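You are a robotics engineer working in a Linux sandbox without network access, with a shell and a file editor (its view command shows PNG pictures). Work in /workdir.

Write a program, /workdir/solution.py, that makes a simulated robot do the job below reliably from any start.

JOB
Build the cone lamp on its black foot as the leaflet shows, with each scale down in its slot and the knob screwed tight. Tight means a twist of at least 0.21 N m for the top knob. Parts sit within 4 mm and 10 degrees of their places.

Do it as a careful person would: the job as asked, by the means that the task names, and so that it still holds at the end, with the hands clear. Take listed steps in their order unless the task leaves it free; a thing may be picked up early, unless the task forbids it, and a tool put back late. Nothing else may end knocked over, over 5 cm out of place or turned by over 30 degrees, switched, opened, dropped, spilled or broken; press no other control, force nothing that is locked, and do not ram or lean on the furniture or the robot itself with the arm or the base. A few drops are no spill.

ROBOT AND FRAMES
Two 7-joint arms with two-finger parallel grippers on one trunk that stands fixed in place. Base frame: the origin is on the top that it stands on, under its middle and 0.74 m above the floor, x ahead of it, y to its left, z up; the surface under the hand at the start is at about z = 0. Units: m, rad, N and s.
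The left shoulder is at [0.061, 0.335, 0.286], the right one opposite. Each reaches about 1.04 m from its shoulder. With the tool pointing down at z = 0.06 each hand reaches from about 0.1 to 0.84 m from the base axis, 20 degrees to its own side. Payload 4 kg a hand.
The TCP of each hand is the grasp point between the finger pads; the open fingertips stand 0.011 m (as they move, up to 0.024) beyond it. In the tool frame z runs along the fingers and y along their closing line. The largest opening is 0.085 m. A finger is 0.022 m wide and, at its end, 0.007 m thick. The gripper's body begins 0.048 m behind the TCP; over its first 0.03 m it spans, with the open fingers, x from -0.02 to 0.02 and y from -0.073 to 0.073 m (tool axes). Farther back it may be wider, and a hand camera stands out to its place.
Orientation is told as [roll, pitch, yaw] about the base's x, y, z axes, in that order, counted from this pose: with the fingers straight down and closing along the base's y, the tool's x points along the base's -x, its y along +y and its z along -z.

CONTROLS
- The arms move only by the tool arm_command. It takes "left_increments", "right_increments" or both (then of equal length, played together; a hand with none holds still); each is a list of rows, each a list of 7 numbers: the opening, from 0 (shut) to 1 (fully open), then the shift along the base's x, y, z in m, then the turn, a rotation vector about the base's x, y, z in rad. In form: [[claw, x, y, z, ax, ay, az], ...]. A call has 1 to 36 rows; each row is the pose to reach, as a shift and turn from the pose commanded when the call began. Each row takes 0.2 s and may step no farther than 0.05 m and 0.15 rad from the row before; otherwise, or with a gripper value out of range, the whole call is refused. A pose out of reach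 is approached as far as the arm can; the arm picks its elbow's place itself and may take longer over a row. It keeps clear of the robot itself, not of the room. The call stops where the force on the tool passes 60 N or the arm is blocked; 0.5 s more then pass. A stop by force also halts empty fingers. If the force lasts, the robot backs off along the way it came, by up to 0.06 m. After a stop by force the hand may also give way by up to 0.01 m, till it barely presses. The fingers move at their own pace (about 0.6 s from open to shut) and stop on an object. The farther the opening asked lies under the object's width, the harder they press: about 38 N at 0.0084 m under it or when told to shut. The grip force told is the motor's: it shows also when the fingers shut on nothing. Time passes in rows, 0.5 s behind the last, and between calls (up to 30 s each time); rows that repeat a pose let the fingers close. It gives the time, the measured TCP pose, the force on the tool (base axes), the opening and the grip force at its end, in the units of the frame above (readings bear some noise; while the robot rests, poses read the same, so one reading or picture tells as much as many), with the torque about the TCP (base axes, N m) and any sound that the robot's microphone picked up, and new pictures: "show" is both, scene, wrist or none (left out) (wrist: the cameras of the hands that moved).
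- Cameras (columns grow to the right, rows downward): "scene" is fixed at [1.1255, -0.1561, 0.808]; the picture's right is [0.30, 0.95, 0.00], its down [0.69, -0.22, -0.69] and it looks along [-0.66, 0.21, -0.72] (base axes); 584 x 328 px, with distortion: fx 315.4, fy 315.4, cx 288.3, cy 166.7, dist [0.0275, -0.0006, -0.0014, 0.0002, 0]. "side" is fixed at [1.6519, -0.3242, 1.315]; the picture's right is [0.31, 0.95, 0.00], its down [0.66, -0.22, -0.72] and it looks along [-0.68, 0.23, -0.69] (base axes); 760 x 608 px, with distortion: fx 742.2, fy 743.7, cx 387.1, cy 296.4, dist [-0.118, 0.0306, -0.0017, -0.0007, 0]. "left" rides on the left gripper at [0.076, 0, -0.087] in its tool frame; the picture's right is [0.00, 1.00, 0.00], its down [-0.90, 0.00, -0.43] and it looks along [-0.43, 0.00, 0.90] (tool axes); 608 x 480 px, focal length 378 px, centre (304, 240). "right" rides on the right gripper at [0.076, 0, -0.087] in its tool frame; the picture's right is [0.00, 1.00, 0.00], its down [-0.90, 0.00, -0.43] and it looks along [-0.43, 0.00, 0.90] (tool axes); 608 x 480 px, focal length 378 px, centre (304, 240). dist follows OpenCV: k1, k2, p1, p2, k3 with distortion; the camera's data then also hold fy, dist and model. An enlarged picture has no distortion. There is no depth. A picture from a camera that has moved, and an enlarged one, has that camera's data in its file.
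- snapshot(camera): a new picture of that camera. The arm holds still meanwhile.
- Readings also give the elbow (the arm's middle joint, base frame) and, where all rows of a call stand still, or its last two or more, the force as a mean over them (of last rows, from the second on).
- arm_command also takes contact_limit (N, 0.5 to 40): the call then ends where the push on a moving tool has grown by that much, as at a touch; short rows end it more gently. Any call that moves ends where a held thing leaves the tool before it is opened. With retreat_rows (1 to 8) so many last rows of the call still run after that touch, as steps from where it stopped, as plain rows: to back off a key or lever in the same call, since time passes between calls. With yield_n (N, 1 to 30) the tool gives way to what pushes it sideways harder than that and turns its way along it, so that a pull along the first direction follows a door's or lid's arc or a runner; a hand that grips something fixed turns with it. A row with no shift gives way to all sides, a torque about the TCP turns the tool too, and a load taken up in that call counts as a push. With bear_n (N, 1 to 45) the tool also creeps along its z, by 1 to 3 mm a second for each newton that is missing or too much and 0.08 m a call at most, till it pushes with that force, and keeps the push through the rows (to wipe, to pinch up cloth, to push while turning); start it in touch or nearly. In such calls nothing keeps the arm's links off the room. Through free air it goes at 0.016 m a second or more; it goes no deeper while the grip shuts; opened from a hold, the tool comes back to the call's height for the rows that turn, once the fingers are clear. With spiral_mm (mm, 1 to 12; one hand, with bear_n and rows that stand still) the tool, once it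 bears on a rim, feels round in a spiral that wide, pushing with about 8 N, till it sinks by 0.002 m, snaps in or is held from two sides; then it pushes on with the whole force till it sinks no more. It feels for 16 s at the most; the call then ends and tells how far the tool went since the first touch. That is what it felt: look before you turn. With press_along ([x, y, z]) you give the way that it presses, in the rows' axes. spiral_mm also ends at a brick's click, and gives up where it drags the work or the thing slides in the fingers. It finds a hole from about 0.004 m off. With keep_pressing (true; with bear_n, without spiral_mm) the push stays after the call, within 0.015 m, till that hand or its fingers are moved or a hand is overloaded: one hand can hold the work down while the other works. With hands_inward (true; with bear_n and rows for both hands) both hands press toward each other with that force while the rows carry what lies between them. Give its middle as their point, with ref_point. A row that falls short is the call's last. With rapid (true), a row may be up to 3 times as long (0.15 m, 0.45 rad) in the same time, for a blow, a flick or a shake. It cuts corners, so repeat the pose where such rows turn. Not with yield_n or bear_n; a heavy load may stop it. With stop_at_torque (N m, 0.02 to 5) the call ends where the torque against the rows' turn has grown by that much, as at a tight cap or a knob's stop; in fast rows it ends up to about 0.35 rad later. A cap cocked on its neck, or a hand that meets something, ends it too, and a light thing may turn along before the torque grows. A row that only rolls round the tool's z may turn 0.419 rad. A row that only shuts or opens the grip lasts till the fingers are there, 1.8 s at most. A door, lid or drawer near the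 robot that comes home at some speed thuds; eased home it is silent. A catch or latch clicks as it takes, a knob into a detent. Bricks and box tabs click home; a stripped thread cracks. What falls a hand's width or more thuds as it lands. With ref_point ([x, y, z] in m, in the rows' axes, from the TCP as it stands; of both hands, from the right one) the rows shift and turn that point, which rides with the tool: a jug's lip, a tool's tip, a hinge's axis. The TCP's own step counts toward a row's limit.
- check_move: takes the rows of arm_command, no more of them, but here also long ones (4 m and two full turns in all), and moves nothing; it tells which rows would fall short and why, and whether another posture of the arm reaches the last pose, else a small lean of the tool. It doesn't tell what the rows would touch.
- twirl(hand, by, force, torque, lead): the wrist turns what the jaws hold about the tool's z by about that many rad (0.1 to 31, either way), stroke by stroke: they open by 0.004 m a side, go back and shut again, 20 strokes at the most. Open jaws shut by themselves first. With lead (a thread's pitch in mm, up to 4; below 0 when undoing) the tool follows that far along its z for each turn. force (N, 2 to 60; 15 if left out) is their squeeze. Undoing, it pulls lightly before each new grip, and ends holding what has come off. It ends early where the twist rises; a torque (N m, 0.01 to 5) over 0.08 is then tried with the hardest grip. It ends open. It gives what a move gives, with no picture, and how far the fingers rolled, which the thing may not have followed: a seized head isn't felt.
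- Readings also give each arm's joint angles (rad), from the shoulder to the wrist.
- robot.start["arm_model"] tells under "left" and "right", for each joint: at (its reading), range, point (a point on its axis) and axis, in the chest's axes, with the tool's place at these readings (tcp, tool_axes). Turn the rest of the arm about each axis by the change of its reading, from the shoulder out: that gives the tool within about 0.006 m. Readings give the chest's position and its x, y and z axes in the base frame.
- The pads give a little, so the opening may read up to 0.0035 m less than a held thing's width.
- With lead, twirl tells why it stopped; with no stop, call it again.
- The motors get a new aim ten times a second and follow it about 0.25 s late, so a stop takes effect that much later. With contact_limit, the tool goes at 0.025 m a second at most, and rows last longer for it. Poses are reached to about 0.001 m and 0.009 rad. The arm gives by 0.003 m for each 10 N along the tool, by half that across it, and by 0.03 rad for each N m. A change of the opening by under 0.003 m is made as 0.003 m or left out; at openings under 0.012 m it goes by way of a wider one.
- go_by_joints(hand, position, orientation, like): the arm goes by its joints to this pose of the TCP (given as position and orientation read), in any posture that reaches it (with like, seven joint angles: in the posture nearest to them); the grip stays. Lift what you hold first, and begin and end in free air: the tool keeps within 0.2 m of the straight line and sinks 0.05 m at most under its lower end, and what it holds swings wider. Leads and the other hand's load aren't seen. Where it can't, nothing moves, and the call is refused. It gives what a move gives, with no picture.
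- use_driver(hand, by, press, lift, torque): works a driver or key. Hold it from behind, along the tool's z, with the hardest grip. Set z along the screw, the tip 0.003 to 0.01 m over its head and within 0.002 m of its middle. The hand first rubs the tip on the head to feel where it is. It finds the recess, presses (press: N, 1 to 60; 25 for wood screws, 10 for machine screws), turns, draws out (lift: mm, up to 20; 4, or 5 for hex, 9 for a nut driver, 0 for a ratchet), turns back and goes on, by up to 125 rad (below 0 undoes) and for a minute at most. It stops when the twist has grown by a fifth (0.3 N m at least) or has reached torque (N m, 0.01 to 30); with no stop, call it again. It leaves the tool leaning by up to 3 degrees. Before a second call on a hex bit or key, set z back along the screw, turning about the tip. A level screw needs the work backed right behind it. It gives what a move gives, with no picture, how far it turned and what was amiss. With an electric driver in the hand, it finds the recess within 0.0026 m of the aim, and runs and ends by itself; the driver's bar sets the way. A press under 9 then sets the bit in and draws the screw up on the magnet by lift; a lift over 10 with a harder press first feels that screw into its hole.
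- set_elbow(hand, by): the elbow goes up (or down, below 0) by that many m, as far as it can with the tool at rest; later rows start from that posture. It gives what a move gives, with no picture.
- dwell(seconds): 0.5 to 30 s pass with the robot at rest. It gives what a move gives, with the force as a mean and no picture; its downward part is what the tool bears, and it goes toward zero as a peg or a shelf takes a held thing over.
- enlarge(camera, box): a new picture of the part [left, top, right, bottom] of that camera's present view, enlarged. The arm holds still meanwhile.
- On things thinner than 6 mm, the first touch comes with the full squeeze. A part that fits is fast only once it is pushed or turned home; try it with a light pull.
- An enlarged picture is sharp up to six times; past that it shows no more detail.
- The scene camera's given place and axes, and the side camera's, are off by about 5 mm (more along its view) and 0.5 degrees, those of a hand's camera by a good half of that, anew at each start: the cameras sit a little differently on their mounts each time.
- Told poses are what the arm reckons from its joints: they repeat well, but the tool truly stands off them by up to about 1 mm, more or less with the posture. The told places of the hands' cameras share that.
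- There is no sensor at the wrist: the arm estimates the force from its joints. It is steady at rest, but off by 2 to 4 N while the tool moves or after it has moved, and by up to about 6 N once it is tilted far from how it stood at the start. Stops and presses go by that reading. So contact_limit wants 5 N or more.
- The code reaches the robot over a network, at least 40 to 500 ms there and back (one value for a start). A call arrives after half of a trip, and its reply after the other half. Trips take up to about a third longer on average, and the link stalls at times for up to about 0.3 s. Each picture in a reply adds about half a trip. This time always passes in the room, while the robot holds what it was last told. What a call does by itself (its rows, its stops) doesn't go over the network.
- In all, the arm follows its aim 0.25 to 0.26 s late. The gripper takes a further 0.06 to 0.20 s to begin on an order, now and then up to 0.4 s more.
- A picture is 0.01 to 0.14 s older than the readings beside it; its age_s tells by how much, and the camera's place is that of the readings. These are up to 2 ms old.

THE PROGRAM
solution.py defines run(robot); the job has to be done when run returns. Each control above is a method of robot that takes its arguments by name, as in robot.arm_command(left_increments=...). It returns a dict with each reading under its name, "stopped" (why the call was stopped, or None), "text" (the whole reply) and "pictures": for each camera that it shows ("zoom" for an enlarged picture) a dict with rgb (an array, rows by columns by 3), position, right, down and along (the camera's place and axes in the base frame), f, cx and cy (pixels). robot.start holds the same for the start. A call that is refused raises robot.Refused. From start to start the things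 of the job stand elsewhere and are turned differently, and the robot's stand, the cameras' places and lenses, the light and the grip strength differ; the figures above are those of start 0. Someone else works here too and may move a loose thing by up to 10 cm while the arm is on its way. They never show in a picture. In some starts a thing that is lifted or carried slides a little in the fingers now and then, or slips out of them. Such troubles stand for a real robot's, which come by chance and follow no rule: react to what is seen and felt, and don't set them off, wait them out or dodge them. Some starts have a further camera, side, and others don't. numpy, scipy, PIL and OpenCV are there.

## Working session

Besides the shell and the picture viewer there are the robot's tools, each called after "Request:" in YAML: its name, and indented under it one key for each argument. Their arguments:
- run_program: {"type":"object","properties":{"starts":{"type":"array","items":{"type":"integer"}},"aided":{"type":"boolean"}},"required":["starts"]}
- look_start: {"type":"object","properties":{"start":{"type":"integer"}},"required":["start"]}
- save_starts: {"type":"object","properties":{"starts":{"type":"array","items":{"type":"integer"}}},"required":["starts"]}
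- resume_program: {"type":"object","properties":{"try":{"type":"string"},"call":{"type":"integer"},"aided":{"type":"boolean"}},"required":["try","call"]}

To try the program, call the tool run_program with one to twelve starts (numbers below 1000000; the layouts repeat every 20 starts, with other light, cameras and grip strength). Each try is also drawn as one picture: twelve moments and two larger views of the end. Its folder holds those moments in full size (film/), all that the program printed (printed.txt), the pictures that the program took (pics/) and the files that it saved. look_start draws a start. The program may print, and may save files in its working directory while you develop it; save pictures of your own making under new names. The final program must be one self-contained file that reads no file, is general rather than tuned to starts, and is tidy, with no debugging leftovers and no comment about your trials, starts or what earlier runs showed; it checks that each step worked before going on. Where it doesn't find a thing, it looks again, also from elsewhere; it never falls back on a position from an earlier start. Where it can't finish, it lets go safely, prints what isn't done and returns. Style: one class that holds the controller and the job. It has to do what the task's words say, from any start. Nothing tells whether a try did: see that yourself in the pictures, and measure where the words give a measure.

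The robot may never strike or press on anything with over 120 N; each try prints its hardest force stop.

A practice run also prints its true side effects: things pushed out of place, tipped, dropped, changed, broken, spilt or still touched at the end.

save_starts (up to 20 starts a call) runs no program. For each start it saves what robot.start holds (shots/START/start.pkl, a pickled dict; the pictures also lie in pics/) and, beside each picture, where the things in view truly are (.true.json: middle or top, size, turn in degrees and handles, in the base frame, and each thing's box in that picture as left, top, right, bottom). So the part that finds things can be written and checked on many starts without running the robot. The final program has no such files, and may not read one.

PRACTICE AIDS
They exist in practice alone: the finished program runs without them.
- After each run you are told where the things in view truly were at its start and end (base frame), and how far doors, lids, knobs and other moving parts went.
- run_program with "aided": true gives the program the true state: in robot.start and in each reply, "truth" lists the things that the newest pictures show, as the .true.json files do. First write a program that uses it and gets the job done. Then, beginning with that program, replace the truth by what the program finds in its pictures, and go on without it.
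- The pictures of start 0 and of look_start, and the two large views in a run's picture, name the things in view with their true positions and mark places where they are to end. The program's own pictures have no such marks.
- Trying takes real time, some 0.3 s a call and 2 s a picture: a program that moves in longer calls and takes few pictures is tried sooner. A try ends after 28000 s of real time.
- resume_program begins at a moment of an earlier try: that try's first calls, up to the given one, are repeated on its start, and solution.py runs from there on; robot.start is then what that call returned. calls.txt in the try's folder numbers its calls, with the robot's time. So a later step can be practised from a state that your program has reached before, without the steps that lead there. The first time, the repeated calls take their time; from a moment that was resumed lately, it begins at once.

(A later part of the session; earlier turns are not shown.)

```bash
cd /workdir && sed -n '/^ROUND 2/,$p' runs/037_start70/log.txt | cut -c1-220 | tail -70
```

```text
ROUND 2
set_knob  #306 t=591 cpu=40
   plan knob at [ 550.1 -169.4   10.4] yaw -45.0 lean 0.1: right cost 0.1 tool lean 0 lift [ 0.  0. 45.] posture [ 0.   0.8 -0.9]
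   plan knob at [ 550.1 -169.4   10.4] yaw -45.0 lean 0.1: right cost 0.1 tool lean 0 lift [ 0.  0. 45.] posture [ 0.   0.8 -0.9]
    locate knob v51 [-0.   0.1 -0.4 -0.2 -0.   0. ] share 0.80 n 125
    feel #310 True off [-0.6 -0.4 -0.4] F [ 0.6 -0.2 -0.1] M [-1.2  0.8  1.7]
    grip True w 31.2 f 39.4 F [ 1.2 -0.6  0.4]
    feel #312 True off [-0.7  0.3  0.1] F [ 0.7 -1.2 -0.5] M [0.9 1.3 1.6]
DROP knob 157 [ 550.3 -169.5  167. ] yaw -45.1 lean 0.2
  SAY Trying again: the knob slipped out of the fingers.
set_knob  #315 t=604 cpu=41
   plan knob at [ 550.2 -169.3   10. ] yaw -45.0 lean 0.3: right cost 0.1 tool lean 0 lift [ 0.  0. 45.] posture [-0.   0.8 -0.8]
   plan knob at [ 550.2 -169.3   10. ] yaw -45.0 lean 0.3: right cost 0.1 tool lean 0 lift [ 0.  0. 45.] posture [-0.   0.8 -0.8]
      #317 arm_command  ['heard: thud']
    locate knob v52 [-5.2  4.3 -6.2  0.4  0.4 -0.7] share 0.01 n 122
search knob #318 t=608 cpu=41
    detect knob v53 [ 667.3 -151.9    6.2] yaw -178.5 lean 69.2 share 0.72 n 141
   plan knob at [ 667.3 -151.9    6.2] yaw -178.5 lean 69.2: right cost 90.6 tool lean 14 lift [ 0.  0. 45.] posture [-0.1  0.5 -2.8]
  SAY Trying again: there is no way to bring the knob to its place.
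set_knob  #321 t=614 cpu=42
   plan knob at [ 667.3 -151.9    6.2] yaw -178.5 lean 69.2: right cost 90.6 tool lean 14 lift [ 0.  0. 45.] posture [-0.1  0.5 -2.8]
set_aside knob #321 t=614 cpu=42
   plan knob at [ 667.3 -151.9    6.2] yaw -178.5 lean 69.2: left cost 90.7 tool lean 14 lift [ 0.  0. 45.] posture [0.2 1.2 2.2]
hand_over knob #321 t=614 cpu=42
   plan knob at [ 667.3 -151.9    6.2] yaw -178.5 lean 69.2: none
search knob #321 t=614 cpu=43
    detect knob v54 [ 647.7 -153.9    7. ] yaw -4.5 lean 0.5 share 0.33 n 110
hunt knob #324 t=618 cpu=43
    tumbled knob v58 [ 665. -153.   15.] [ 76. -39. -65.] weight 0.43 share 0.56 n 512
    detect knob v58 [ 664.6 -152.8   15.3] yaw -163.7 lean 71.5 share 0.56 n 508
    tumbled knob v58 [ 665. -153.   16.] [-34. -68.  36.] weight 0.43 share 0.56 n 512
    detect knob v58 [ 664.6 -152.8   15.3] yaw -163.7 lean 71.5 share 0.56 n 508
    tumbled knob v61 [ 665. -153.   15.] [ 76. -36. -64.] weight 0.46 share 0.54 n 784
    detect knob v61 [ 664.6 -152.9   15.5] yaw 174.8 lean 71.4 share 0.54 n 769
  SAY Trying again: there is no way to bring the knob to its place.
set_knob  #354 t=690 cpu=78
   plan knob at [ 664.6 -152.9   14.6] yaw 76.5 lean 69.1: left cost 2.2 tool lean 29 lift [ 0.  0. 45.] posture [ 0.6  0.7 -1.4]
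   plan knob at [ 664.6 -152.9   14.6] yaw 76.5 lean 69.1: left cost 2.2 tool lean 29 lift [ 0.  0. 45.] posture [ 0.6  0.7 -1.4]
    locate knob v62 [ 2.1 -1.4  0.8 -0.8 -2.1 -4. ] share 0.62 n 120
    feel #362 True off [-0.1  0.1 -0.6] F [-0.1 -0.1 -1.1] M [ 0.6 -3.   3.4]
    grip True w 31.2 f 37.8 F [ 0.  -0.2 -1. ]
    feel #364 True off [ 0.  -0.4 -1.3] F [ 0.4 -0.8 -3. ] M [ 1.1 -1.5  2.5]
    locate small ring v63 [ 1.2  0.3 -0.2  0.   0.   0. ] share 0.85 n 28
    refine held v64 [0.3 0.  0.5 0.  0.1 0. ] share 0.69 n 114
    locate held v64 [0.3 0.  0.6 0.1 0.1 0.1] share 0.69 n 114
    feel #372 True off [-0.3 -0.7  2. ] F [ 0.4 -1.5  2.7] M [-3.6  2.6  0.9]
    feel #373 True off [-0.3 -0.7  0. ] F [ 1.1 -2.  -0.3] M [-4.   2.3  0.7]
    feel #375 True off [ 0.7 -0.2  0.2] F [ 1.2 -1.2 -1.7] M [-0.5  2.  -2.4]
tighten_knob  #376 t=747 cpu=78
    locate knob v65 [-0.1 -0.1  0.5  0.   0.1 -0.5] share 0.88 n 127
      #383 twirl  ['fingers rolled: 16.057', 'strokes: 6']
    locate knob v66 [ 0.2  0.1 -0.4  0.2  0.1  1.8] share 0.88 n 126
      #393 twirl  ['fingers rolled: 16.057', 'strokes: 6']
    locate knob v67 [-0.1  0.  -1.1  0.2  0.   2.1] share 0.88 n 126
      #403 twirl the twist at the wrist rose to the torque asked for ['fingers rolled: 5.952', 'strokes: 4', 'stopped: the twist at the wrist rose to the torque asked for']
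    locate knob v68 [ 0.1  0.3 -0.4  0.4  0.1 -5.1] share 0.74 n 126
end #410 t=977 cpu=79
```

```bash
cd /workdir && cat src/b_models.py; cat dev.py
```

```text
# ---------------------------------------------------------------- the hand

CAMERA = pose(0.076, 0, -0.087) @ pose(ry=-25.46 * DEG) @ pose(rz=90 * DEG)


def fingertip(opening):
    """How far the fingertips stand beyond the TCP at an opening."""
    return np.interp(opening, [0, 0.03, 0.056, 0.07, 0.085], [0.0245, 0.0238, 0.0205, 0.017, 0.011])


def finger_faces(opening):
    half, tip = opening / MM / 2, fingertip(opening) / MM
    boxes = [((-11, 11), (half, half + 7), (tip - 38, tip)), ((-13, 13), (half + 2, half + 14), (tip - 45, tip - 12)),
             ((-19, 19), (half + 4, half + 28), (-60, tip - 38))]
    return np.concatenate([block(x, side * np.array(y), z).faces for x, y, z in boxes for side in (1, -1)])


def hand_balls(opening):
    """The hand as balls in the tool frame: centre, radius and the room that each should keep."""
    half, tip = opening / MM / 2, fingertip(opening) / MM
    body = 28 + 0.8 * half
    groups = [((-7.4, 0, 7.4), [half + 3.5], [tip - 3.6], 3.6, 1.5),
              ((-7.4, 0, 7.4), [half + 3.5], tip - np.array([10, 17, 25, 33]), 3.7, 3),
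              ((-6, 6), [half + 8], tip - np.array([19, 30, 40]), 7, 4),
              ((-7, 7), [half + 16], (-29, -44), 13, 6),
              ((-10, 10), (body / 5, body * 3 / 5, body), (-58, -72), 11, 7),
              ((75, 95), [12], (-90, -108), 15, 10),
              ((-42,), [14], (-95, -118), 17, 10),
              ((-18, 18), [18], [-98], 21, 10),
              ((0,), [0], (-130, -170, -210, -250), 46, 15),
              ((0,), [0], [-310], 62, 20)]
    return MM * np.unique([(x, side * y, z, radius, room) for xs, ys, zs, radius, room in groups
                           for x, y, z, side in itertools.product(xs, ys, zs, (1, -1))], axis=0)


def crowding(gaps, room):
    """A cost for the worst of some gaps that should each keep some room."""
    worst = np.maximum(1 - gaps / room, 0).max(-1, initial=0)
    return 5 * worst ** 2 + 50 * (worst > 1)


def clash(tools, opening, other_tool, other_opening):
    """For poses of one hand, a cost for coming close to the other hand."""
    ours, theirs = hand_balls(opening), hand_balls(other_opening)
    gaps = length(carry(inv(other_tool) @ tools, ours[:, :3])[:, :, None] - theirs[:, :3]) - theirs[:, 3]
    return crowding(gaps.min(-1) - ours[:, 3], 2 * ours[:, 4])


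# ---------------------------------------------------------------- the kit, in mm
# A rest is a way in which a part lies on a level surface: its pose there, and the point, the
# width and the hue of a spot on it that stands out from above. Redness is log(red / green).
# A makeshift is a kind of grip that only serves to pass a part to the other hand.

DARK, WHITE, BROWN = (-0.33, -0.33, -0.33), (0, 0, 1), (1.5, -1.7, -0.3)


def round_grips(width, floor, tilts, sides=24, ends=(pose(),), flat=None):
    """Ways to hold a round part by a wall whose free height begins at floor.

    A twelve-sided wall is best held by its flats, one of which faces the yaw given as flat.
    """
    tools, costs = [], []
    for (tilt, cost), yaw, end in itertools.product(tilts.items(), np.arange(sides) * 2 * np.pi / sides, ends):
        corner = np.clip(tilt / 45, -1, 1) * 7 * MM
        low = 4 * MM + (7 * MM - abs(corner)) * abs(np.sin(tilt * DEG))
        tools.append(end @ pose(z=floor * MM + low) @ tool(yaw, tilt * DEG)
                     @ pose(-corner, 0, 4 * MM - fingertip(width * MM)))
        costs.append(cost + (flat is not None and 1.5 * abs(np.sin(6 * (yaw - flat * DEG)))))
    return Record(tools=np.array(tools), costs=np.array(costs), width=width * MM)


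def hooks(holes, yaw):
    """Ways to set a corner of the shut fingertips over one of some holes, with the hand leaning roughly along yaw."""
    corners = [pose(x * 11 * MM, y * 7 * MM, fingertip(0), rz=np.arctan2(-y, -x)) for x in (1, -1) for y in (1, -1)]
    leans = tool(yaw + np.arange(-90, 91, 30)[:, None] * DEG, np.array([-35, -45]) * DEG).reshape(-1, 1, 4, 4)
    return (pose(*holes.T)[:, None, None] @ leans @ inv(corners)).reshape(-1, 4, 4)


def head_grips(slants):
    """Ways to hold a scale by its head, clear of the leaf's neck and with the leaf in view."""
    back = 7.2 + slants / 8 + np.minimum(slants + 20, 0) / 10
    tips = pose(-back * MM, 0, (1.8 + np.abs(slants) / 8) * MM, ry=slants * DEG)
    return Record(tools=tips @ tool(np.pi) @ pose(z=-fingertip(12 * MM)), costs=np.abs(slants) / 8, width=12 * MM)


def leaf_grips(grid):
    """Ways to hold a scale across its leaf, and ways to pinch the leaf's rim."""
    def ways(frames, slants, width, depth):
        tips = np.array(frames)[:, None, None] @ pose(ry=slants * DEG)[:, None] @ pose(rz=np.array([0, np.pi]))
        return Record(tools=tips.reshape(-1, 4, 4) @ pose(z=depth - fingertip(width)), width=width,
                      costs=np.tile(np.repeat(np.abs(np.sin(slants * DEG)), 2), len(frames)))

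    grid = grid * MM
    along = unit(np.gradient(grid, axis=0))
    width, rims = 2 * grid[:, -1, 1].max(), []
    widest = grid[:, -1, 1] > width / 2 - 0.3 * MM
    x, _, z = along[widest, -1].mean(0)
    middle = pose(*(grid[widest, -1].mean(0) * (1, 0, 1)), ry=np.arctan2(-z, x))
    for row, (edge, inner) in itertools.product(range(5, 10), ((0, 1), (-1, -2))):
        inward = unit(grid[row, inner] - grid[row, edge])
        normal = unit(np.cross(inward, along[row, inner]))
        rims.append(pose(*grid[row, edge]))
        rims[-1][:3, :3] = np.c_[np.cross(normal, inward), normal, inward]
    slants = np.arange(-45, 46, 15)
    return [ways([middle], np.r_[slants, slants + 180], width, 6 * MM), ways(rims, slants[1:-1], 3 * MM, 13 * MM)]


def ring(name, radius, slot_radius, slot_angles, hub, grips):
    slots = pose(rz=np.array(slot_angles) * DEG) @ pose(x=slot_radius * MM, z=10 * MM)
    mouths = [outline(carry(slot, oblong((-3.2, 3.2), (-5.2, 5.2), 0) * MM) / MM, 1) for slot in slots]
    body = [plain(lathe([(0, 0), (radius, 0), (radius, 10), (0, 10)])), outline(polygon(6.2, hub, 6), 1),
            outline(polygon(radius, 10, 120), 0)]
    if hub > 10:
        body += [plain(lathe([(15, 10), (15, hub), (0, hub)])), outline(polygon(15, hub, 48), -1)]
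    return join(*body, *mouths, name=name, slots=slots, height=hub * MM, fold=len(slots), grips=grips,
                redness=(0.0, 0.55), rests=[(pose(), (0, 0, hub), 12, DARK)])


def scale(name, camber, stations):
    tab = skin([oblong((0, 0), (0, 0), -9.5), oblong((-1.8, 1.8), (-3.8, 3.8), -9.5),
                oblong((-3, 3), (-5, 5), -8.3), oblong((-3, 3), (-5, 5), 0)])
    grid, grips = leaf(stations, camber), head_grips(np.arange(-20, 21, 5))
    return join(HEAD, plain(tab), skin(grid), name=name, rests=[], grips=grips, passing_grips=grips,
                steep_grips=head_grips(np.arange(-45, 21, 5)), makeshifts=leaf_grips(grid))


def rack(kind, rows):
    slots = np.array([pose(rz=row * np.pi) @ pose(0.016, y) for row in range(rows) for y in (-0.1, 0, 0.1)])
    board = join(plain(block((-25, 25), (-135, 135), (-10, 0))), plain(block((-6, 6), (-125, 125), (-92, -10))),
                 outline(oblong((-25, 25), (-135, 135), 0), 0), name="rack", slots=slots, kind=kind)
    return join(board, *(moved(slot, kind) for slot in slots), board=board, slots=slots, fold=rows,
                name=f"rack of {kind.name}s", rests=[(pose(), (17.5, 0, 14), 13, DARK)])


HEAD = skin([oblong((1, 1), (0, 0), 0), oblong((-6, 9), (-6, 6), 0), oblong((-6, 9), (-6, 6), 13.3),
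             oblong((-5.3, 8.3), (-5.3, 5.3), 14), oblong((1, 1), (0, 0), 14)])
FOOT = join(lathe([(55.9, 10), (55.9, 24.5), (53, 28), (45, 30), (0, 30)]),
            lathe([(6, 30), (6, 197), (4.55, 200), (0, 200)], 6),
            lathe([(2.85, 200), (2.85, 217), (2.05, 218), (0, 218)], 12), name="foot")
FOOT_RIM = join(outline(polygon(55.9, 24.5, 64), 1), name="foot", fold=0,
                rests=[(pose(z=-10 * MM), (0, 0, 24.5), 112, DARK)])
POST_TIP = join(*(outline(polygon(*size), -1) for size in ((6, 197, 6), (4.55, 200, 6), (2.05, 218, 16))))
SLEEVE = join(lathe([(0, 0), (17, 0), (17, 85), (0, 85)], 48), outline(polygon(7.5, 85), 1),
              outline(polygon(7.5, 0)[::-1], 1), name="sleeve", height=85 * MM, fold=0, redness=(-0.2, 0.35),
              grips=round_grips(34, 60, {-60: 0, -52: 0.3, -70: 0.3, 50: 1, 60: 1, -25: 1, 0: 1}, 24,
                                (pose(), pose(z=85 * MM, rx=np.pi))),
              rests=[(pose(), (0, 0, 85), 15, DARK), (pose(z=17 * MM, ry=90 * DEG), (0, 0, 42), 40, WHITE)])
KNOB = join(lathe([(0, 0), (9, 0), (9, 21)]), lathe([(0, 21), (15.8, 21), (15.8, 30), (8, 34), (0, 34)], 16),
            outline(polygon(15.8, 30, 16), 0), outline(polygon(3, 0, 16)[::-1], 1),
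            name="knob", height=34 * MM, fold=16, redness=(0.3, 1.2),
            grips=round_grips(31.5, 18, {0: 0, -20: 1, 20: 1, -40: 1.5, 40: 1.5, -55: 2}, 16),
            turning_grips=round_grips(31.5, 19, {0: 0}, 16), passing_grips=round_grips(31.5, 19, {0: 0}, 16),
            makeshifts=[round_grips(18, -14, {0: 0, -20: 0.5, 20: 0.5}, 16, [pose(rx=np.pi)])],
            rests=[(pose(), (0, 0, 28), 31, BROWN), (pose(z=34 * MM, rx=np.pi), (0, 0, 24), 31, BROWN),
                   (pose(z=8.5 * MM, ry=71 * DEG), (0, 0, 25), 26, BROWN)])
RINGS = [
    ring("large ring", 56, 46, range(0, 360, 60), 40,
         round_grips(30, 15, {-35: 0, -45: 0.5, 35: 1, 0: 0.5}, flat=15)),
    ring("medium ring", 46, 36, range(30, 360, 60), 35,
         round_grips(30, 14, {0: 0.2, -25: 0, -40: 0.5, 25: 1}, flat=15)),
    ring("small ring", 29, 20, range(0, 360, 120), 10,
         round_grips(58, 1.8, {0: 0, -20: 0.7, 20: 1, -35: 1, -48: 1.5, -55: 1.7, -62: 2, 40: 2}, 36, flat=0))]
SCALES = [
    scale("large scale", 0.0071, [
        (5.5, 10.4, 5.8), (11.1, 10.2, 9.1), (16.0, 7.8, 16.2), (20.0, 3.1, 23.0), (24.4, -3.7, 28.9),
        (28.2, -11.5, 31.6), (31.2, -20.1, 33.6), (33.4, -29.0, 33.6), (35.4, -38.5, 33.1),
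        (37.2, -48.0, 29.3), (38.8, -57.5, 24.4), (40.3, -67.6, 13.4), (41.5, -77.7, 1.4)]),
    scale("medium scale", 0.0084, [
        (5.5, 10.4, 5.7), (10.5, 10.2, 8.3), (15.1, 8.1, 11.7), (19.6, 4.9, 17.2), (25.1, 0.1, 24.6),
        (30.3, -5.8, 28.4), (34.9, -12.6, 31.1), (38.6, -20.0, 32.1), (42.1, -28.0, 32.1),
        (45.1, -36.3, 29.0), (47.5, -44.6, 24.1), (49.5, -53.6, 14.2), (51.0, -62.7, 1.1)]),
    scale("small scale", 0.0081, [
        (5.5, 10.4, 5.6), (9.6, 10.5, 7.8), (13.6, 9.4, 10.2), (17.6, 7.5, 15.1), (22.8, 4.4, 23.8),
        (27.9, 0.6, 28.4), (32.8, -4.0, 31.7), (37.3, -9.0, 32.7), (41.6, -14.7, 32.8),
        (45.5, -20.6, 30.1), (49.1, -26.8, 26.2), (52.3, -33.6, 17.2), (55.0, -40.6, 2.4)])]
RACKS = [rack(kind, rows) for kind, rows in zip(SCALES, (2, 2, 1))]
LEAFLET = join(plain(skin([[(x, y, z) for x in (-240, 340)] for y, z in ((-185, 0), (-262, 295), (-335, 295))])),
               name="leaflet")
PEG = join(plain(block((-79, -74), (113, 118), (10, 24))), name="peg on the mat")
SHADE = join(plain(lathe([(56, 47), (88, 47), (88, 120), (75, 160), (29, 213)])), name="finished shade")
MAT_TOP, RACK_TOP, FOOT_TOP, HEX_TOP, POST_TOP = 10 * MM, 101.7 * MM, 30.3 * MM, 200 * MM, 218 * MM
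THREAD_TOP, TAB = 205.5 * MM, 9.5 * MM


# ======== DEV
import sys, time, traceback, pickle, os
from PIL import Image
np.set_printoptions(precision=1, suppress=True, linewidth=200)
LOG = None
def log(*a):
    print(*a, file=LOG, flush=True)
def six(T): return np.r_[twist(T)[:3] * 1000, twist(T)[3:] / DEG]
def where(T): return f"{(T[:3,3]*1000).round(1)} yaw {heading(T)/DEG:.1f} lean {lean(T)/DEG:.1f}"
def draw(v, shape, T, im, others=()):
    E = visible(v, shape, T, others)
    if len(E) < 1: return
    f = probe(v, E, T, 2); e = misfit(v, E, T, f); ok = (np.abs(e) < 1.2) & (f[2] > .3)
    for u, o in zip(project(v, carry(T, E[:, :3])), ok): cv2.circle(im, (int(u[0]*16), int(u[1]*16)), 14, (0,255,0) if o else (255,0,255), -1, cv2.LINE_AA, 4)
import builtins
def print(*a, **k):
    builtins.print(*a, **k)
    if 'file' not in k and LOG: log('  SAY', *a)
_refine, _locate, _detect = refine, locate, detect
DEPTH = [0]
def _wrap(f, tag):
    def g(shape, *a, **k):
        DEPTH[0] += 1
        try: r = f(shape, *a, **k)
        finally: DEPTH[0] -= 1
        if DEPTH[0] == 0 and LOG and shape is not POST_TIP and not (shape is FOOT_RIM and tag != 'detect'):
            views = a[0] if tag in ('detect', 'tumbled') else a[1]
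            d = where(r.T) if tag in ('detect', 'tumbled') else six(inv(a[0]) @ r.T)
            if tag == 'tumbled': d = f"{(r.T[:3,3]*1000).round()} {Rotation.from_matrix(r.T[:3,:3]).as_euler('ZYX',degrees=True).round()} weight {weight(r):.2f}"
            log(f"    {tag} {getattr(shape,'name','held')} v{views[-1].n} {d} share {r.share:.2f} n {r.count}")
            others = a[-1] if isinstance(a[-1], list) else ()
            for v in views:
                if not hasattr(v, 'im'): v.im = (255*(v.rgb/255.)**(1/1.4)).astype(np.uint8)
                if tag != 'locate' or hasattr(shape, 'name'):
                    draw(v, shape, r.T, v.im, others)
                Image.fromarray(v.im).save(f'v{v.n}.jpg', quality=88)
        return r
    return g
refine, locate, detect = _wrap(_refine, 'refine'), _wrap(_locate, 'locate'), _wrap(_detect, 'detect')
tumbled = _wrap(tumbled, 'tumbled')
ALL = [FOOT, SLEEVE, KNOB, LEAFLET, *RINGS, *SCALES, *(r.board for r in RACKS), PEG]
class Dev(Lamp):
    calls = 0; nv = 0
    def call(self, control, **k):
        r = Lamp.call(self, control, **k); self.calls += 1
        if control == 'arm_command':
            h = self.hands['right_increments' in k]
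            print(self.calls, h.name, *r[h.name + '_joint angles'], '|', *r[h.name + '_position'], '|', *posture(h.shoulder, self.tcp(h)).round(2), '|', *r[h.name + '_elbow'], file=JOINTS, flush=True)
        extra = [l for l in r['text'].split('\n') if l.strip() and not l.startswith(('left_', 'right_', 'chest', 't:', 'left joints', 'right joints', 'stopped in row', 'hardest press'))]
        if control not in ('snapshot', 'enlarge') and (r.get('stopped') or extra): log(f"      #{self.calls} {control} {(r.get('stopped') or '').replace('the force on the tool changed by as much as was asked; the commanded pose now lies on the row'+chr(39)+'s line, as far along as the tool got','touch')} {extra}")
        return r
    def save(self):
        class P(pickle.Pickler):
            def persistent_id(s, o): return next((i for i, x in enumerate(ALL) if o is x), None)
        with open(f'state{self.calls}.pkl', 'wb') as f: P(f).dump({k: v for k, v in self.__dict__.items() if k not in ('robot', 'readings', 'cpu')})
    def restore(self, path):
        class U(pickle.Unpickler):
            def persistent_load(s, i): return ALL[i]
        self.__dict__.update(U(open(path, 'rb')).load())
    def look(self, hand, *things, **k):
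        v = Lamp.look(self, hand, *things, **k); self.nv += 1; v.n = self.nv
        pickle.dump(dict(rgb=v.rgb, T=v.T, told=v.told, f=v.f, centre=v.centre, fingers=v.fingers, tcp=self.tcp(hand), hand=hand.name, hold=hand.hold if hand.load else None,
                         things=[(t.shape.name, t.T) for t in self.things]), open(f'v{v.n}.pkl', 'wb'))
        return v
    def feel(self, hand, goal, *a, **k):
        r = Lamp.feel(self, hand, goal, *a, **k); T = self.tcp(hand)
        log(f"    feel #{self.calls} {r} off {(T[:3,3]-goal[:3,3])*1000} F {np.array(self.readings[hand.name+'_force'])} M {np.array(self.readings[hand.name+'_wrist_torque'])*10}")
        return r
    def grasp(self, hand, *a):
        r = Lamp.grasp(self, hand, *a)
        log(f"    grip {r} w {self.width(hand)*1000:.1f} f {self.readings[hand.name+'_finger_force']} F {np.array(self.readings[hand.name+'_force'])}")
        return r
    def plan(self, part, *a, **k):
        p = Lamp.plan(self, part, *a, **k)
        if sys._getframe(1).f_code.co_name not in ('take', 'make_reachable', 'set_aside', 'retrieve'): pass
        elif p.cost < np.inf: log(f"   plan {part.shape.name} at {where(part.T)}: {p.hand.name} cost {p.cost:.1f} tool lean {180-lean(part.T@p.grip)/DEG:.0f} lift {p.lift*1000} posture {posture(p.hand.shoulder, part.T@p.grip)[3:]}")
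        else: log(f"   plan {part.shape.name} at {where(part.T)}: none")
        return p
    def calibrate(self, hand):
        Lamp.calibrate(self, hand); log(f"  cal {hand.name} mount {twist(hand.mount)*1000} post {where(self.foot.T)}")
def _step(name):
    def g(self, *a, **k):
        log(f"{name} {a[0].shape.name if a and hasattr(a[0],'shape') and hasattr(a[0].shape,'name') else ''} #{self.calls} t={self.readings['t']:.0f} cpu={time.process_time()-self.cpu:.0f}")
        if name in ('thread', 'insert_scale', 'set_knob', 'tighten_knob', 'review', 'clear_round_foot', 'retrieve'): self.save()
        return getattr(Lamp, name)(self, *a, **k)
    setattr(Dev, name, g)
for _n in STEPS: _step(_n)
def run(robot):
    global LOG, JOINTS
    JOINTS = open('joints.txt', 'w')
    cv2.setNumThreads(1); LOG = open('log.txt', 'w')
    d = Dev(robot); d.cpu = time.process_time()
    try: MAIN(d)
    except Exception: log(traceback.format_exc()); print('EXC', traceback.format_exc().strip().split('\n')[-1])
    log(f"end #{d.calls} t={d.readings['t']:.0f} cpu={time.process_time()-d.cpu:.0f}")
```

```bash
cd /workdir && sed -n '1,/^ROUND 0/p' runs/037_start70/log.txt | cut -c1-200; ls runs/037_start70 | head -30
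```

```text
survey  #0 t=0 cpu=0
    detect foot v3 [440.5 -28.   -1.9] yaw 0.0 lean 0.0 share 0.62 n 508
  cal right mount [ 0.5 -0.7  2.2  4.7 -0.1  0.1] post [437.7 -28.2   0. ] yaw -14.9 lean 0.0
  cal left mount [ 0.4  0.3 -1.  -5.5  2.  -0.1] post [437.5 -27.4   0. ] yaw -15.0 lean 0.0
    detect rack of large scales v15 [ 695.7 -229.5  101. ] yaw 135.0 lean 0.1 share 0.73 n 957
    refine rack of large scales v15 [-0.1 -0.  -0.1  0.  -0.1  0. ] share 0.73 n 960
    refine rack of large scales v15 [-0.1 -0.  -0.3  0.1 -0.1 -0. ] share 0.51 n 898
    refine rack of large scales v15 [ 0.1 -0.1  0.2 -0.  -0.1  0.1] share 0.54 n 850
    detect rack of medium scales v15 [235.8 230.2 102.6] yaw 135.0 lean 0.2 share 0.82 n 852
    refine rack of medium scales v15 [-0.   0.   0.  -0.  -0.1 -0. ] share 0.82 n 849
    refine rack of medium scales v15 [-0.   0.1  0.1 -0.  -0.1  0. ] share 0.61 n 828
    refine rack of medium scales v15 [-0.  -0.   0.2 -0.  -0.1 -0. ] share 0.66 n 686
    detect rack of small scales v15 [331.  135.  102.4] yaw -45.0 lean 0.1 share 0.83 n 1225
    refine rack of small scales v15 [ 0.  0.  0. -0.  0.  0.] share 0.83 n 1225
    refine rack of small scales v15 [ 0.   0.   0.1 -0.   0.   0. ] share 0.65 n 994
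    refine rack of small scales v15 [ 0.  0.  0. -0.  0. -0.] share 0.59 n 1208
    detect large ring v15 [649.5 -63.    9.4] yaw 15.1 lean 0.2 share 0.94 n 1600
    detect medium ring v15 [ 509.3 -172.3    8.9] yaw 36.3 lean 0.4 share 0.94 n 1923
    detect small ring v15 [600.  124.2   6.5] yaw 19.0 lean 12.4 share 0.79 n 980
    detect sleeve v15 [541.5  32.8   9.1] yaw 3.4 lean 0.3 share 0.83 n 718
    detect knob v15 [486.8  88.4   8.5] yaw 1.1 lean 2.3 share 0.86 n 495
clear_round_foot  #60 t=104 cpu=13
   plan medium ring at [ 509.3 -172.3    8.9] yaw 36.3 lean 0.4: right cost 0.1 tool lean 25 lift [ 0.  0. 45.] posture [ 0.5  0.9 -2.3]
   plan small ring at [600.  124.2   6.5] yaw 19.0 lean 12.4: left cost 0.0 tool lean 12 lift [ 0.  0. 45.] posture [-0.2  1.1  2.1]
   plan knob at [486.8  88.4   8.5] yaw 1.1 lean 2.3: left cost 1.2 tool lean 18 lift [ 0.  0. 45.] posture [-0.6  0.6 -1.5]
thread sleeve #60 t=104 cpu=15
   plan sleeve at [541.5  32.8   9.1] yaw 3.4 lean 0.3: left cost 0.4 tool lean 60 lift [ 0.  0. 45.] posture [-0.9  1.5  2.4]
   plan sleeve at [541.5  32.8   9.1] yaw 3.4 lean 0.3: left cost 0.4 tool lean 60 lift [ 0.  0. 45.] posture [-0.9  1.5  2.4]
    locate sleeve v16 [ 1.2  0.5  0.3  0.1 -0.1  4.3] share 0.88 n 157
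    feel #66 True off [ 0.4 -0.5 -0.2] F [ 0.6 -0.1 -0.4] M [-2.4  1.9 -0.2]
    grip True w 33.3 f 35.1 F [ 0.7 -0.3 -0.2]
    feel #68 True off [ 0.3 -0.   0.2] F [ 0.   1.2 -1.9] M [-3.2  3.1 -0.1]
    locate foot v17 [ 1.1 -0.2 -0.2 -0.2 -0.1 -0. ] share 0.59 n 82
    refine held v18 [ 0.8 -1.3 -0.6 -0.1 -0.1 -0.1] share 0.92 n 153
    locate held v18 [ 2.  -1.2  5.8  0.6 18.1 -0.7] share 0.63 n 141
    feel #76 True off [ 0.7 -0.1 -0. ] F [ 0.4 -0.6 -1.6] M [-2.   0.6 -1.9]
    feel #78 True off [0.5 0.  0.1] F [1.  0.7 0.3] M [0.5 1.  0.5]
    feel #79 True off [0.6 0.1 2.4] F [1.2 1.  5.1] M [-1.4  1.4 -1.7]
    feel #80 True off [0.4 0.2 0. ] F [ 1.8 -1.4  0.5] M [-0.2  1.5 -2.4]
    feel #82 True off [0.6 0.4 0.3] F [ 0.9  0.1 -1.5] M [-3.2  2.6 -2.4]
    locate sleeve v19 [-0.6  0.3 -0.8 -0.1  0.2 -0. ] share 0.91 n 137
thread large ring #85 t=161 cpu=17
   plan large ring at [649.5 -63.    9.4] yaw 15.1 lean 0.2: right cost 0.3 tool lean 35 lift [ 0.  0. 45.] posture [ 0.8  0.9 -1.9]
   plan large ring at [649.5 -63.    9.4] yaw 15.1 lean 0.2: right cost 0.3 tool lean 35 lift [ 0.  0. 45.] posture [ 0.8  0.9 -1.9]
    locate large ring v20 [ 0.2 -0.8  0.8 -0.   0.   0. ] share 0.93 n 280
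    refine large ring v20 [ 0. -0.  0.  0. -0.  0.] share 0.93 n 280
    locate large ring v20 [ 0.  0.  0. -0. -0. -0.] share 0.93 n 280
    feel #95 True off [ 0.3 -0.   0.2] F [-0.2 -1.4  0.4] M [-0.8  1.9  2.7]
    grip True w 28.8 f 36.5 F [-0.3 -1.7  0.1]
    feel #97 True off [-0.3  0.2  0.3] F [ 0.6 -0.5 -1.5] M [1.8 1.1 1.9]
    locate sleeve v21 [-0.5 -0.5  0.2 -0.   0.  -0. ] share 0.74 n 69
    refine held v22 [-0.4  0.  -0.1 -0.   0.1  0. ] share 0.70 n 273
    locate held v22 [-0.4  0.  -0.1 -0.   0.2  0. ] share 0.70 n 273
    refine large ring v22 [ 0. -0. -0.  0. -0. -0.] share 0.70 n 273
    locate large ring v22 [ 0. -0. -0.  0. -0. -0.] share 0.70 n 274
    feel #105 True off [ 0.7 -0.8  0.4] F [ 3.5 -0.1  1.7] M [-1.3 -1.3  0.9]
    feel #106 True off [ 0.8 -0.6  0.3] F [ 2.7 -2.5  1.5] M [-0.5 -0.7 -0.2]
    feel #107 True off [ 0.9 -0.7  2.3] F [ 3.1 -1.2  5. ] M [-1.6  1.2  0.6]
    feel #108 True off [ 0.8 -0.6  0. ] F [ 3.2 -2.2  1.8] M [-1.2  0.5  0.7]
    feel #110 True off [-0.7  0.  -0.8] F [ 0.9 -0.6  1.7] M [-1.3  1.3 -0.4]
    locate large ring v23 [ 0.1 -0.3 -0.2  0.2 -0.1  0.1] share 0.92 n 381
thread medium ring #113 t=215 cpu=18
   plan medium ring at [ 509.3 -172.3    8.9] yaw 36.3 lean 0.4: left cost 0.2 tool lean 25 lift [ 0.  0. 45.] posture [-0.5  1.2  1.8]
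   plan medium ring at [ 509.3 -172.3    8.9] yaw 36.3 lean 0.4: left cost 0.2 tool lean 25 lift [ 0.  0. 45.] posture [-0.5  1.2  1.8]
    locate medium ring v24 [ 1.1 -0.2  1.7 -0.  -0.2  0. ] share 0.98 n 301
    refine medium ring v24 [-0. -0.  0. -0. -0. -0.] share 0.98 n 301
    locate medium ring v24 [-0. -0.  0.  0. -0. -0.] share 0.98 n 301
    feel #122 True off [ 0.2  0.3 -0. ] F [-0.2 -0.9  0.2] M [ 2.6 -1.6 -0.2]
    grip True w 28.8 f 36.1 F [ 0.2 -0.5  0.5]
    feel #124 True off [-0.3  0.4  0.5] F [-0.6 -0.3 -1.9] M [-2.   0.8  0.4]
    locate large ring v25 [ 0.6  0.7 -0.   0.   0.  -0. ] share 0.96 n 341
    refine held v26 [-0.5  0.5  0.1  0.1 -0.2  0.1] share 0.85 n 285
    locate held v26 [-0.5  0.5  0.1  0.1 -0.2  0.1] share 0.85 n 285
    refine medium ring v26 [ 0. -0. -0. -0. -0. -0.] share 0.85 n 285
    locate medium ring v26 [ 0.  0. -0. -0. -0.  0.] share 0.85 n 285
    feel #133 True off [ 0.8  0.2 -0.6] F [0.9 1.  0. ] M [-3.5  0.2  1.1]
    feel #134 True off [ 0.6 -0.1  0.2] F [ 1.5 -0.3 -0.7] M [-0.3 -0.1  2.4]
    feel #135 True off [ 0.8 -0.4  2.5] F [0.6 0.  3.8] M [ 2.2 -0.2  1.8]
    feel #136 True off [ 0.8 -0.4  0. ] F [ 1.2 -0.7  0.9] M [ 1.6 -0.4  1.8]
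    feel #138 True off [ 0.1 -0.   0.7] F [ 0.   0.7 -3. ] M [-0.7 -4.7  0.8]
    locate medium ring v27 [-0.4 -0.3 -0.5  0.  -0.   0.3] share 0.75 n 388
thread small ring #141 t=266 cpu=20
   plan small ring at [600.  124.2   6.5] yaw 19.0 lean 12.4: left cost 0.0 tool lean 12 lift [ 0.  0. 45.] posture [-0.2  1.1  0.6]
   plan small ring at [600.  124.2   6.5] yaw 19.0 lean 12.4: left cost 0.0 tool lean 12 lift [ 0.  0. 45.] posture [-0.2  1.1  0.6]
    locate small ring v28 [ 0.9 -0.7  1.  -0.1  0.2 -0.1] share 0.93 n 204
    refine small ring v28 [ 0. -0.  0. -0. -0.  0.] share 0.93 n 204
    locate small ring v28 [ 0. -0.  0. -0. -0.  0.] share 0.93 n 204
    feel #146 True off [ 0.3  0.4 -0.3] F [ 0.4 -1.2 -0.5] M [-0.2 -0.3  1.6]
    grip True w 56.0 f 43.5 F [ 0.1 -1.1 -0.4]
    feel #148 True off [0.  0.5 0.1] F [ 0.6 -1.5 -0.2] M [ 1.4 -0.3 -1.2]
    locate medium ring v29 [-0.2  0.4  0.3  0.1 -0.  -0. ] share 0.85 n 250
    refine held v30 [ 0.5 -0.8 -0.2  0.6 -0.  -0. ] share 0.63 n 188
    locate held v30 [ 0.6 -0.8 -0.2  0.6  0.  -0. ] share 0.63 n 188
    refine small ring v30 [ 0.  -0.   0.1 -0.  -0.1  0. ] share 0.63 n 188
    locate small ring v30 [ 0.  -0.1  0.1 -0.  -0.1 -1.1] share 0.58 n 188
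    feel #156 True off [ 0.7 -0.1 -0.4] F [-1.2 -1.6  0.3] M [ 1.9 -2.6  2.9]
    feel #157 True off [ 0.7 -0.4  2.5] F [-0.9 -0.4  4.4] M [0.6 0.3 2.3]
    feel #158 True off [ 0.6 -0.4  0. ] F [-0.5 -0.8  1.2] M [ 0.3 -0.3  2.3]
    feel #160 True off [ 0.1 -0.3  0.7] F [-0.5 -0.7 -1.4] M [ 1.4 -1.5  1.3]
    locate small ring v31 [-0.1 -0.  -0.   0.   0.  -0.1] share 0.88 n 200
ROUND 0
calls.txt
film
film.png
joints.txt
log.txt
pics
printed.txt
solution.py
state113.pkl
state141.pkl
state306.pkl
state315.pkl
state321.pkl
state354.pkl
state376.pkl
state60.pkl
state85.pkl
v1.jpg
v1.pkl
v10.pkl
v11.pkl
v12.pkl
v13.pkl
v14.pkl
v15.jpg
v15.pkl
v16.jpg
v16.pkl
v17.jpg
v17.pkl
```

```bash
cd /workdir && for n in 67 74; do echo "=== $n"; sed -n '/^ROUND 0/,$p' runs/037_start$n/log.txt | cut -c1-170 | grep -v '^    feel' | head -42; done
```

```text
=== 67
ROUND 0
   plan knob at [692.9  28.2   0.2] yaw 15.0 lean 1.4: left cost 0.9 tool lean 1 lift [ 0.  0. 45.] posture [-0.   1.4  2. ]
   plan knob at [692.9  28.2   0.2] yaw 15.0 lean 1.4: left cost 0.9 tool lean 1 lift [ 0.  0. 45.] posture [-0.   1.4  2. ]
    locate knob v32 [-0.3 -1.8  1.1 -0.3 -1.5  2.3] share 0.75 n 120
    grip True w 31.2 f 33.6 F [ 1.4  0.1 -0.8]
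      #169 arm_command stopped in row 4 (left hand): the held thing left the tool; the commanded pose is now the measured one ['heard: thud']
  SAY Trying again: the knob slipped out of the fingers.
   plan knob at [693.1  26.4   1.3] yaw 17.3 lean 0.1: left cost 0.5 tool lean 0 lift [ 0.  0. 45.] posture [0.  1.3 0.8]
   plan knob at [693.1  26.4   1.3] yaw 17.3 lean 0.1: left cost 0.5 tool lean 0 lift [ 0.  0. 45.] posture [0.  1.3 0.8]
    locate knob v33 [-1.4  7.8  5.5 -0.5 -0.7  4.9] share 0.07 n 127
search knob #173 t=279 cpu=22
    detect knob v34 [633.1 101.4   7.3] yaw 19.1 lean 2.8 share 0.39 n 114
hunt knob #176 t=284 cpu=23
    tumbled knob v38 [621. 116.   8.] [43. -4. 72.] weight 0.47 share 0.59 n 571
    detect knob v38 [620.5 116.    7.8] yaw -47.1 lean 72.0 share 0.59 n 569
   plan knob at [620.6 116.2   7.8] yaw 43.2 lean 72.1: left cost 120.9 tool lean 18 lift [ 0.  0. 45.] posture [0.2 1.6 0.3]
  SAY Trying again: there is no way to bring the knob to its place.
   plan knob at [620.6 116.2   7.8] yaw 43.2 lean 72.1: left cost 120.9 tool lean 18 lift [ 0.  0. 45.] posture [0.2 1.6 0.3]
set_aside knob #198 t=323 cpu=34
   plan knob at [620.6 116.2   7.8] yaw 43.2 lean 72.1: left cost 120.9 tool lean 18 lift [ 0.  0. 45.] posture [0.2 1.6 0.3]
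hand_over knob #198 t=323 cpu=34
   plan knob at [620.6 116.2   7.8] yaw 43.2 lean 72.1: left cost 974.9 tool lean 92 lift [ 0.  0. 45.] posture [-1.9  1.6  2.5]
search knob #198 t=323 cpu=35
    detect knob v39 [631.7 103.4   8. ] yaw 15.1 lean 0.3 share 0.40 n 96
hunt knob #203 t=342 cpu=35
    tumbled knob v43 [614.  95.  15.] [124. -61.  96.] weight 0.24 share 0.30 n 600
    detect knob v43 [621.  116.1   8. ] yaw -28.5 lean 72.4 share 0.53 n 553
    tumbled knob v43 [621. 116.   8.] [-149.  -30.  -69.] weight 0.42 share 0.54 n 551
    detect knob v43 [621.  116.1   8. ] yaw -28.5 lean 72.4 share 0.53 n 553
    tumbled knob v46 [637. 118.  11.] [-82. -74. 137.] weight 0.25 share 0.29 n 1012
    detect knob v46 [621.2 116.3   8. ] yaw -83.3 lean 72.1 share 0.53 n 886
  SAY Trying again: there is no way to bring the knob to its place.
   plan knob at [621.2 116.3   8. ] yaw -83.3 lean 72.1: right cost 189.0 tool lean 20 lift [ 0.  0. 45.] posture [0.4 1.2 1.1]
set_aside knob #232 t=410 cpu=75
   plan knob at [621.2 116.3   8. ] yaw -83.3 lean 72.1: left cost 189.1 tool lean 20 lift [ 0.  0. 45.] posture [0.2 1.5 0.2]
hand_over knob #232 t=410 cpu=75
   plan knob at [621.2 116.3   8. ] yaw -83.3 lean 72.1: left cost 848.8 tool lean 91 lift [ 0.  0. 45.] posture [-1.9  1.6  2.6]
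search knob #232 t=410 cpu=75
    detect knob v47 [632.  103.6  10.2] yaw 7.4 lean 0.3 share 0.44 n 96
hunt knob #237 t=435 cpu=76
    tumbled knob v51 [621. 116.   8.] [ 45. -14.  71.] weight 0.44 share 0.56 n 565
    detect knob v51 [621.1 116.4   8. ] yaw -32.4 lean 73.8 share 0.53 n 550
=== 74
ROUND 0
   plan knob at [724.9  -0.4  -0.2] yaw 2.7 lean 3.9: left cost 1.1 tool lean 16 lift [ 0.  0. 45.] posture [-0.2  1.   0.9]
   plan knob at [724.9  -0.4  -0.2] yaw 2.7 lean 3.9: left cost 1.1 tool lean 16 lift [ 0.  0. 45.] posture [-0.2  1.   0.9]
    locate knob v32 [-0.9  1.4  4.3  5.6  2.2 -1.8] share 0.61 n 108
    grip True w 31.1 f 28.1 F [ 2.8 -0.5  0.1]
DROP knob 189 [733.4  -3.8 192.3] yaw 1.4 lean 7.9
  SAY Trying again: the knob slipped out of the fingers.
   plan knob at [724.2   0.8   4.2] yaw 1.1 lean 9.9: left cost 1.1 tool lean 14 lift [ 0.  0. 45.] posture [ 0.2  1.  -0.2]
   plan knob at [724.2   0.8   4.2] yaw 1.1 lean 9.9: left cost 1.1 tool lean 14 lift [ 0.  0. 45.] posture [ 0.2  1.  -0.2]
      #176 arm_command  ['heard: thud']
    locate knob v33 [ 5.   6.8  5.9 -0.2  0.1 -1.7] share 0.07 n 112
search knob #177 t=379 cpu=22
    detect knob v34 [837.1 -57.7  21.6] yaw -173.7 lean 53.8 share 0.65 n 131
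hunt knob #180 t=384 cpu=22
    tumbled knob v38 [817. -77.   6.] [-38.  79. 111.] weight 0.21 share 0.27 n 556
    detect knob v38 [846.6 -60.7   7.5] yaw -157.3 lean 69.2 share 0.62 n 562
   plan knob at [846.6 -60.7   7.5] yaw -157.3 lean 69.2: left cost 62.2 tool lean 27 lift [ 0.  0. 45.] posture [-0.2  0.9  2.4]
  SAY Trying again: there is no way to bring the knob to its place.
   plan knob at [846.6 -60.7   7.5] yaw -157.3 lean 69.2: left cost 62.2 tool lean 27 lift [ 0.  0. 45.] posture [-0.2  0.9  2.4]
set_aside knob #202 t=435 cpu=34
   plan knob at [846.6 -60.7   7.5] yaw -157.3 lean 69.2: left cost 62.2 tool lean 27 lift [ 0.  0. 45.] posture [-0.2  0.9  2.4]
hand_over knob #202 t=435 cpu=34
   plan knob at [846.6 -60.7   7.5] yaw -157.3 lean 69.2: none
search knob #202 t=435 cpu=35
    detect knob v39 [816.3 -64.9  -2.7] yaw 10.4 lean 7.6 share 0.74 n 127
  SAY Trying again: there is no way to bring the knob to its place.
   plan knob at [816.3 -64.9  -2.7] yaw 10.4 lean 7.6: left cost 1.8 tool lean 33 lift [ 0.  0. 45.] posture [-0.2  0.6  0.3]
   plan knob at [816.3 -64.9  -2.7] yaw 10.4 lean 7.6: left cost 1.8 tool lean 33 lift [ 0.  0. 45.] posture [-0.2  0.6  0.3]
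    locate knob v40 [-2.   0.6 -5.5 -0.3  0.2  1.2] share 0.11 n 96
search knob #211 t=465 cpu=36
    detect knob v41 [816.8 -64.8  -3.3] yaw 5.3 lean 6.9 share 0.73 n 127
   plan knob at [816.8 -64.8  -3.3] yaw 5.3 lean 6.9: left cost 1.8 tool lean 33 lift [ 0.  0. 45.] posture [-0.3  0.6  0.5]
    locate knob v42 [-2.2 -0.2 -1.8 -0.3 -0.1 -6.8] share 0.11 n 96
search knob #223 t=496 cpu=37
    detect knob v43 [817.8 -65.2  -4.5] yaw 7.9 lean 5.8 share 0.73 n 128
   plan knob at [817.8 -65.2  -4.5] yaw 7.9 lean 5.8: left cost 1.8 tool lean 35 lift [ 0.  0. 45.] posture [-0.3  0.6  0.4]
    locate knob v44 [-3.   0.3  1.2  0.2 -0.  -7.8] share 0.10 n 96
search knob #235 t=525 cpu=37
    detect knob v45 [847.  -60.    5.6] yaw -171.7 lean 67.9 share 0.73 n 139
   plan knob at [847.  -60.    5.6] yaw -171.7 lean 67.9: left cost 80.4 tool lean 68 lift [ 0.  0. 45.] posture [ 1.6  0.9 -2.1]
  SAY Trying again: there is no way to bring the knob to its place.
   plan knob at [847.  -60.    5.6] yaw -171.7 lean 67.9: left cost 80.4 tool lean 68 lift [ 0.  0. 45.] posture [ 1.6  0.9 -2.1]
```

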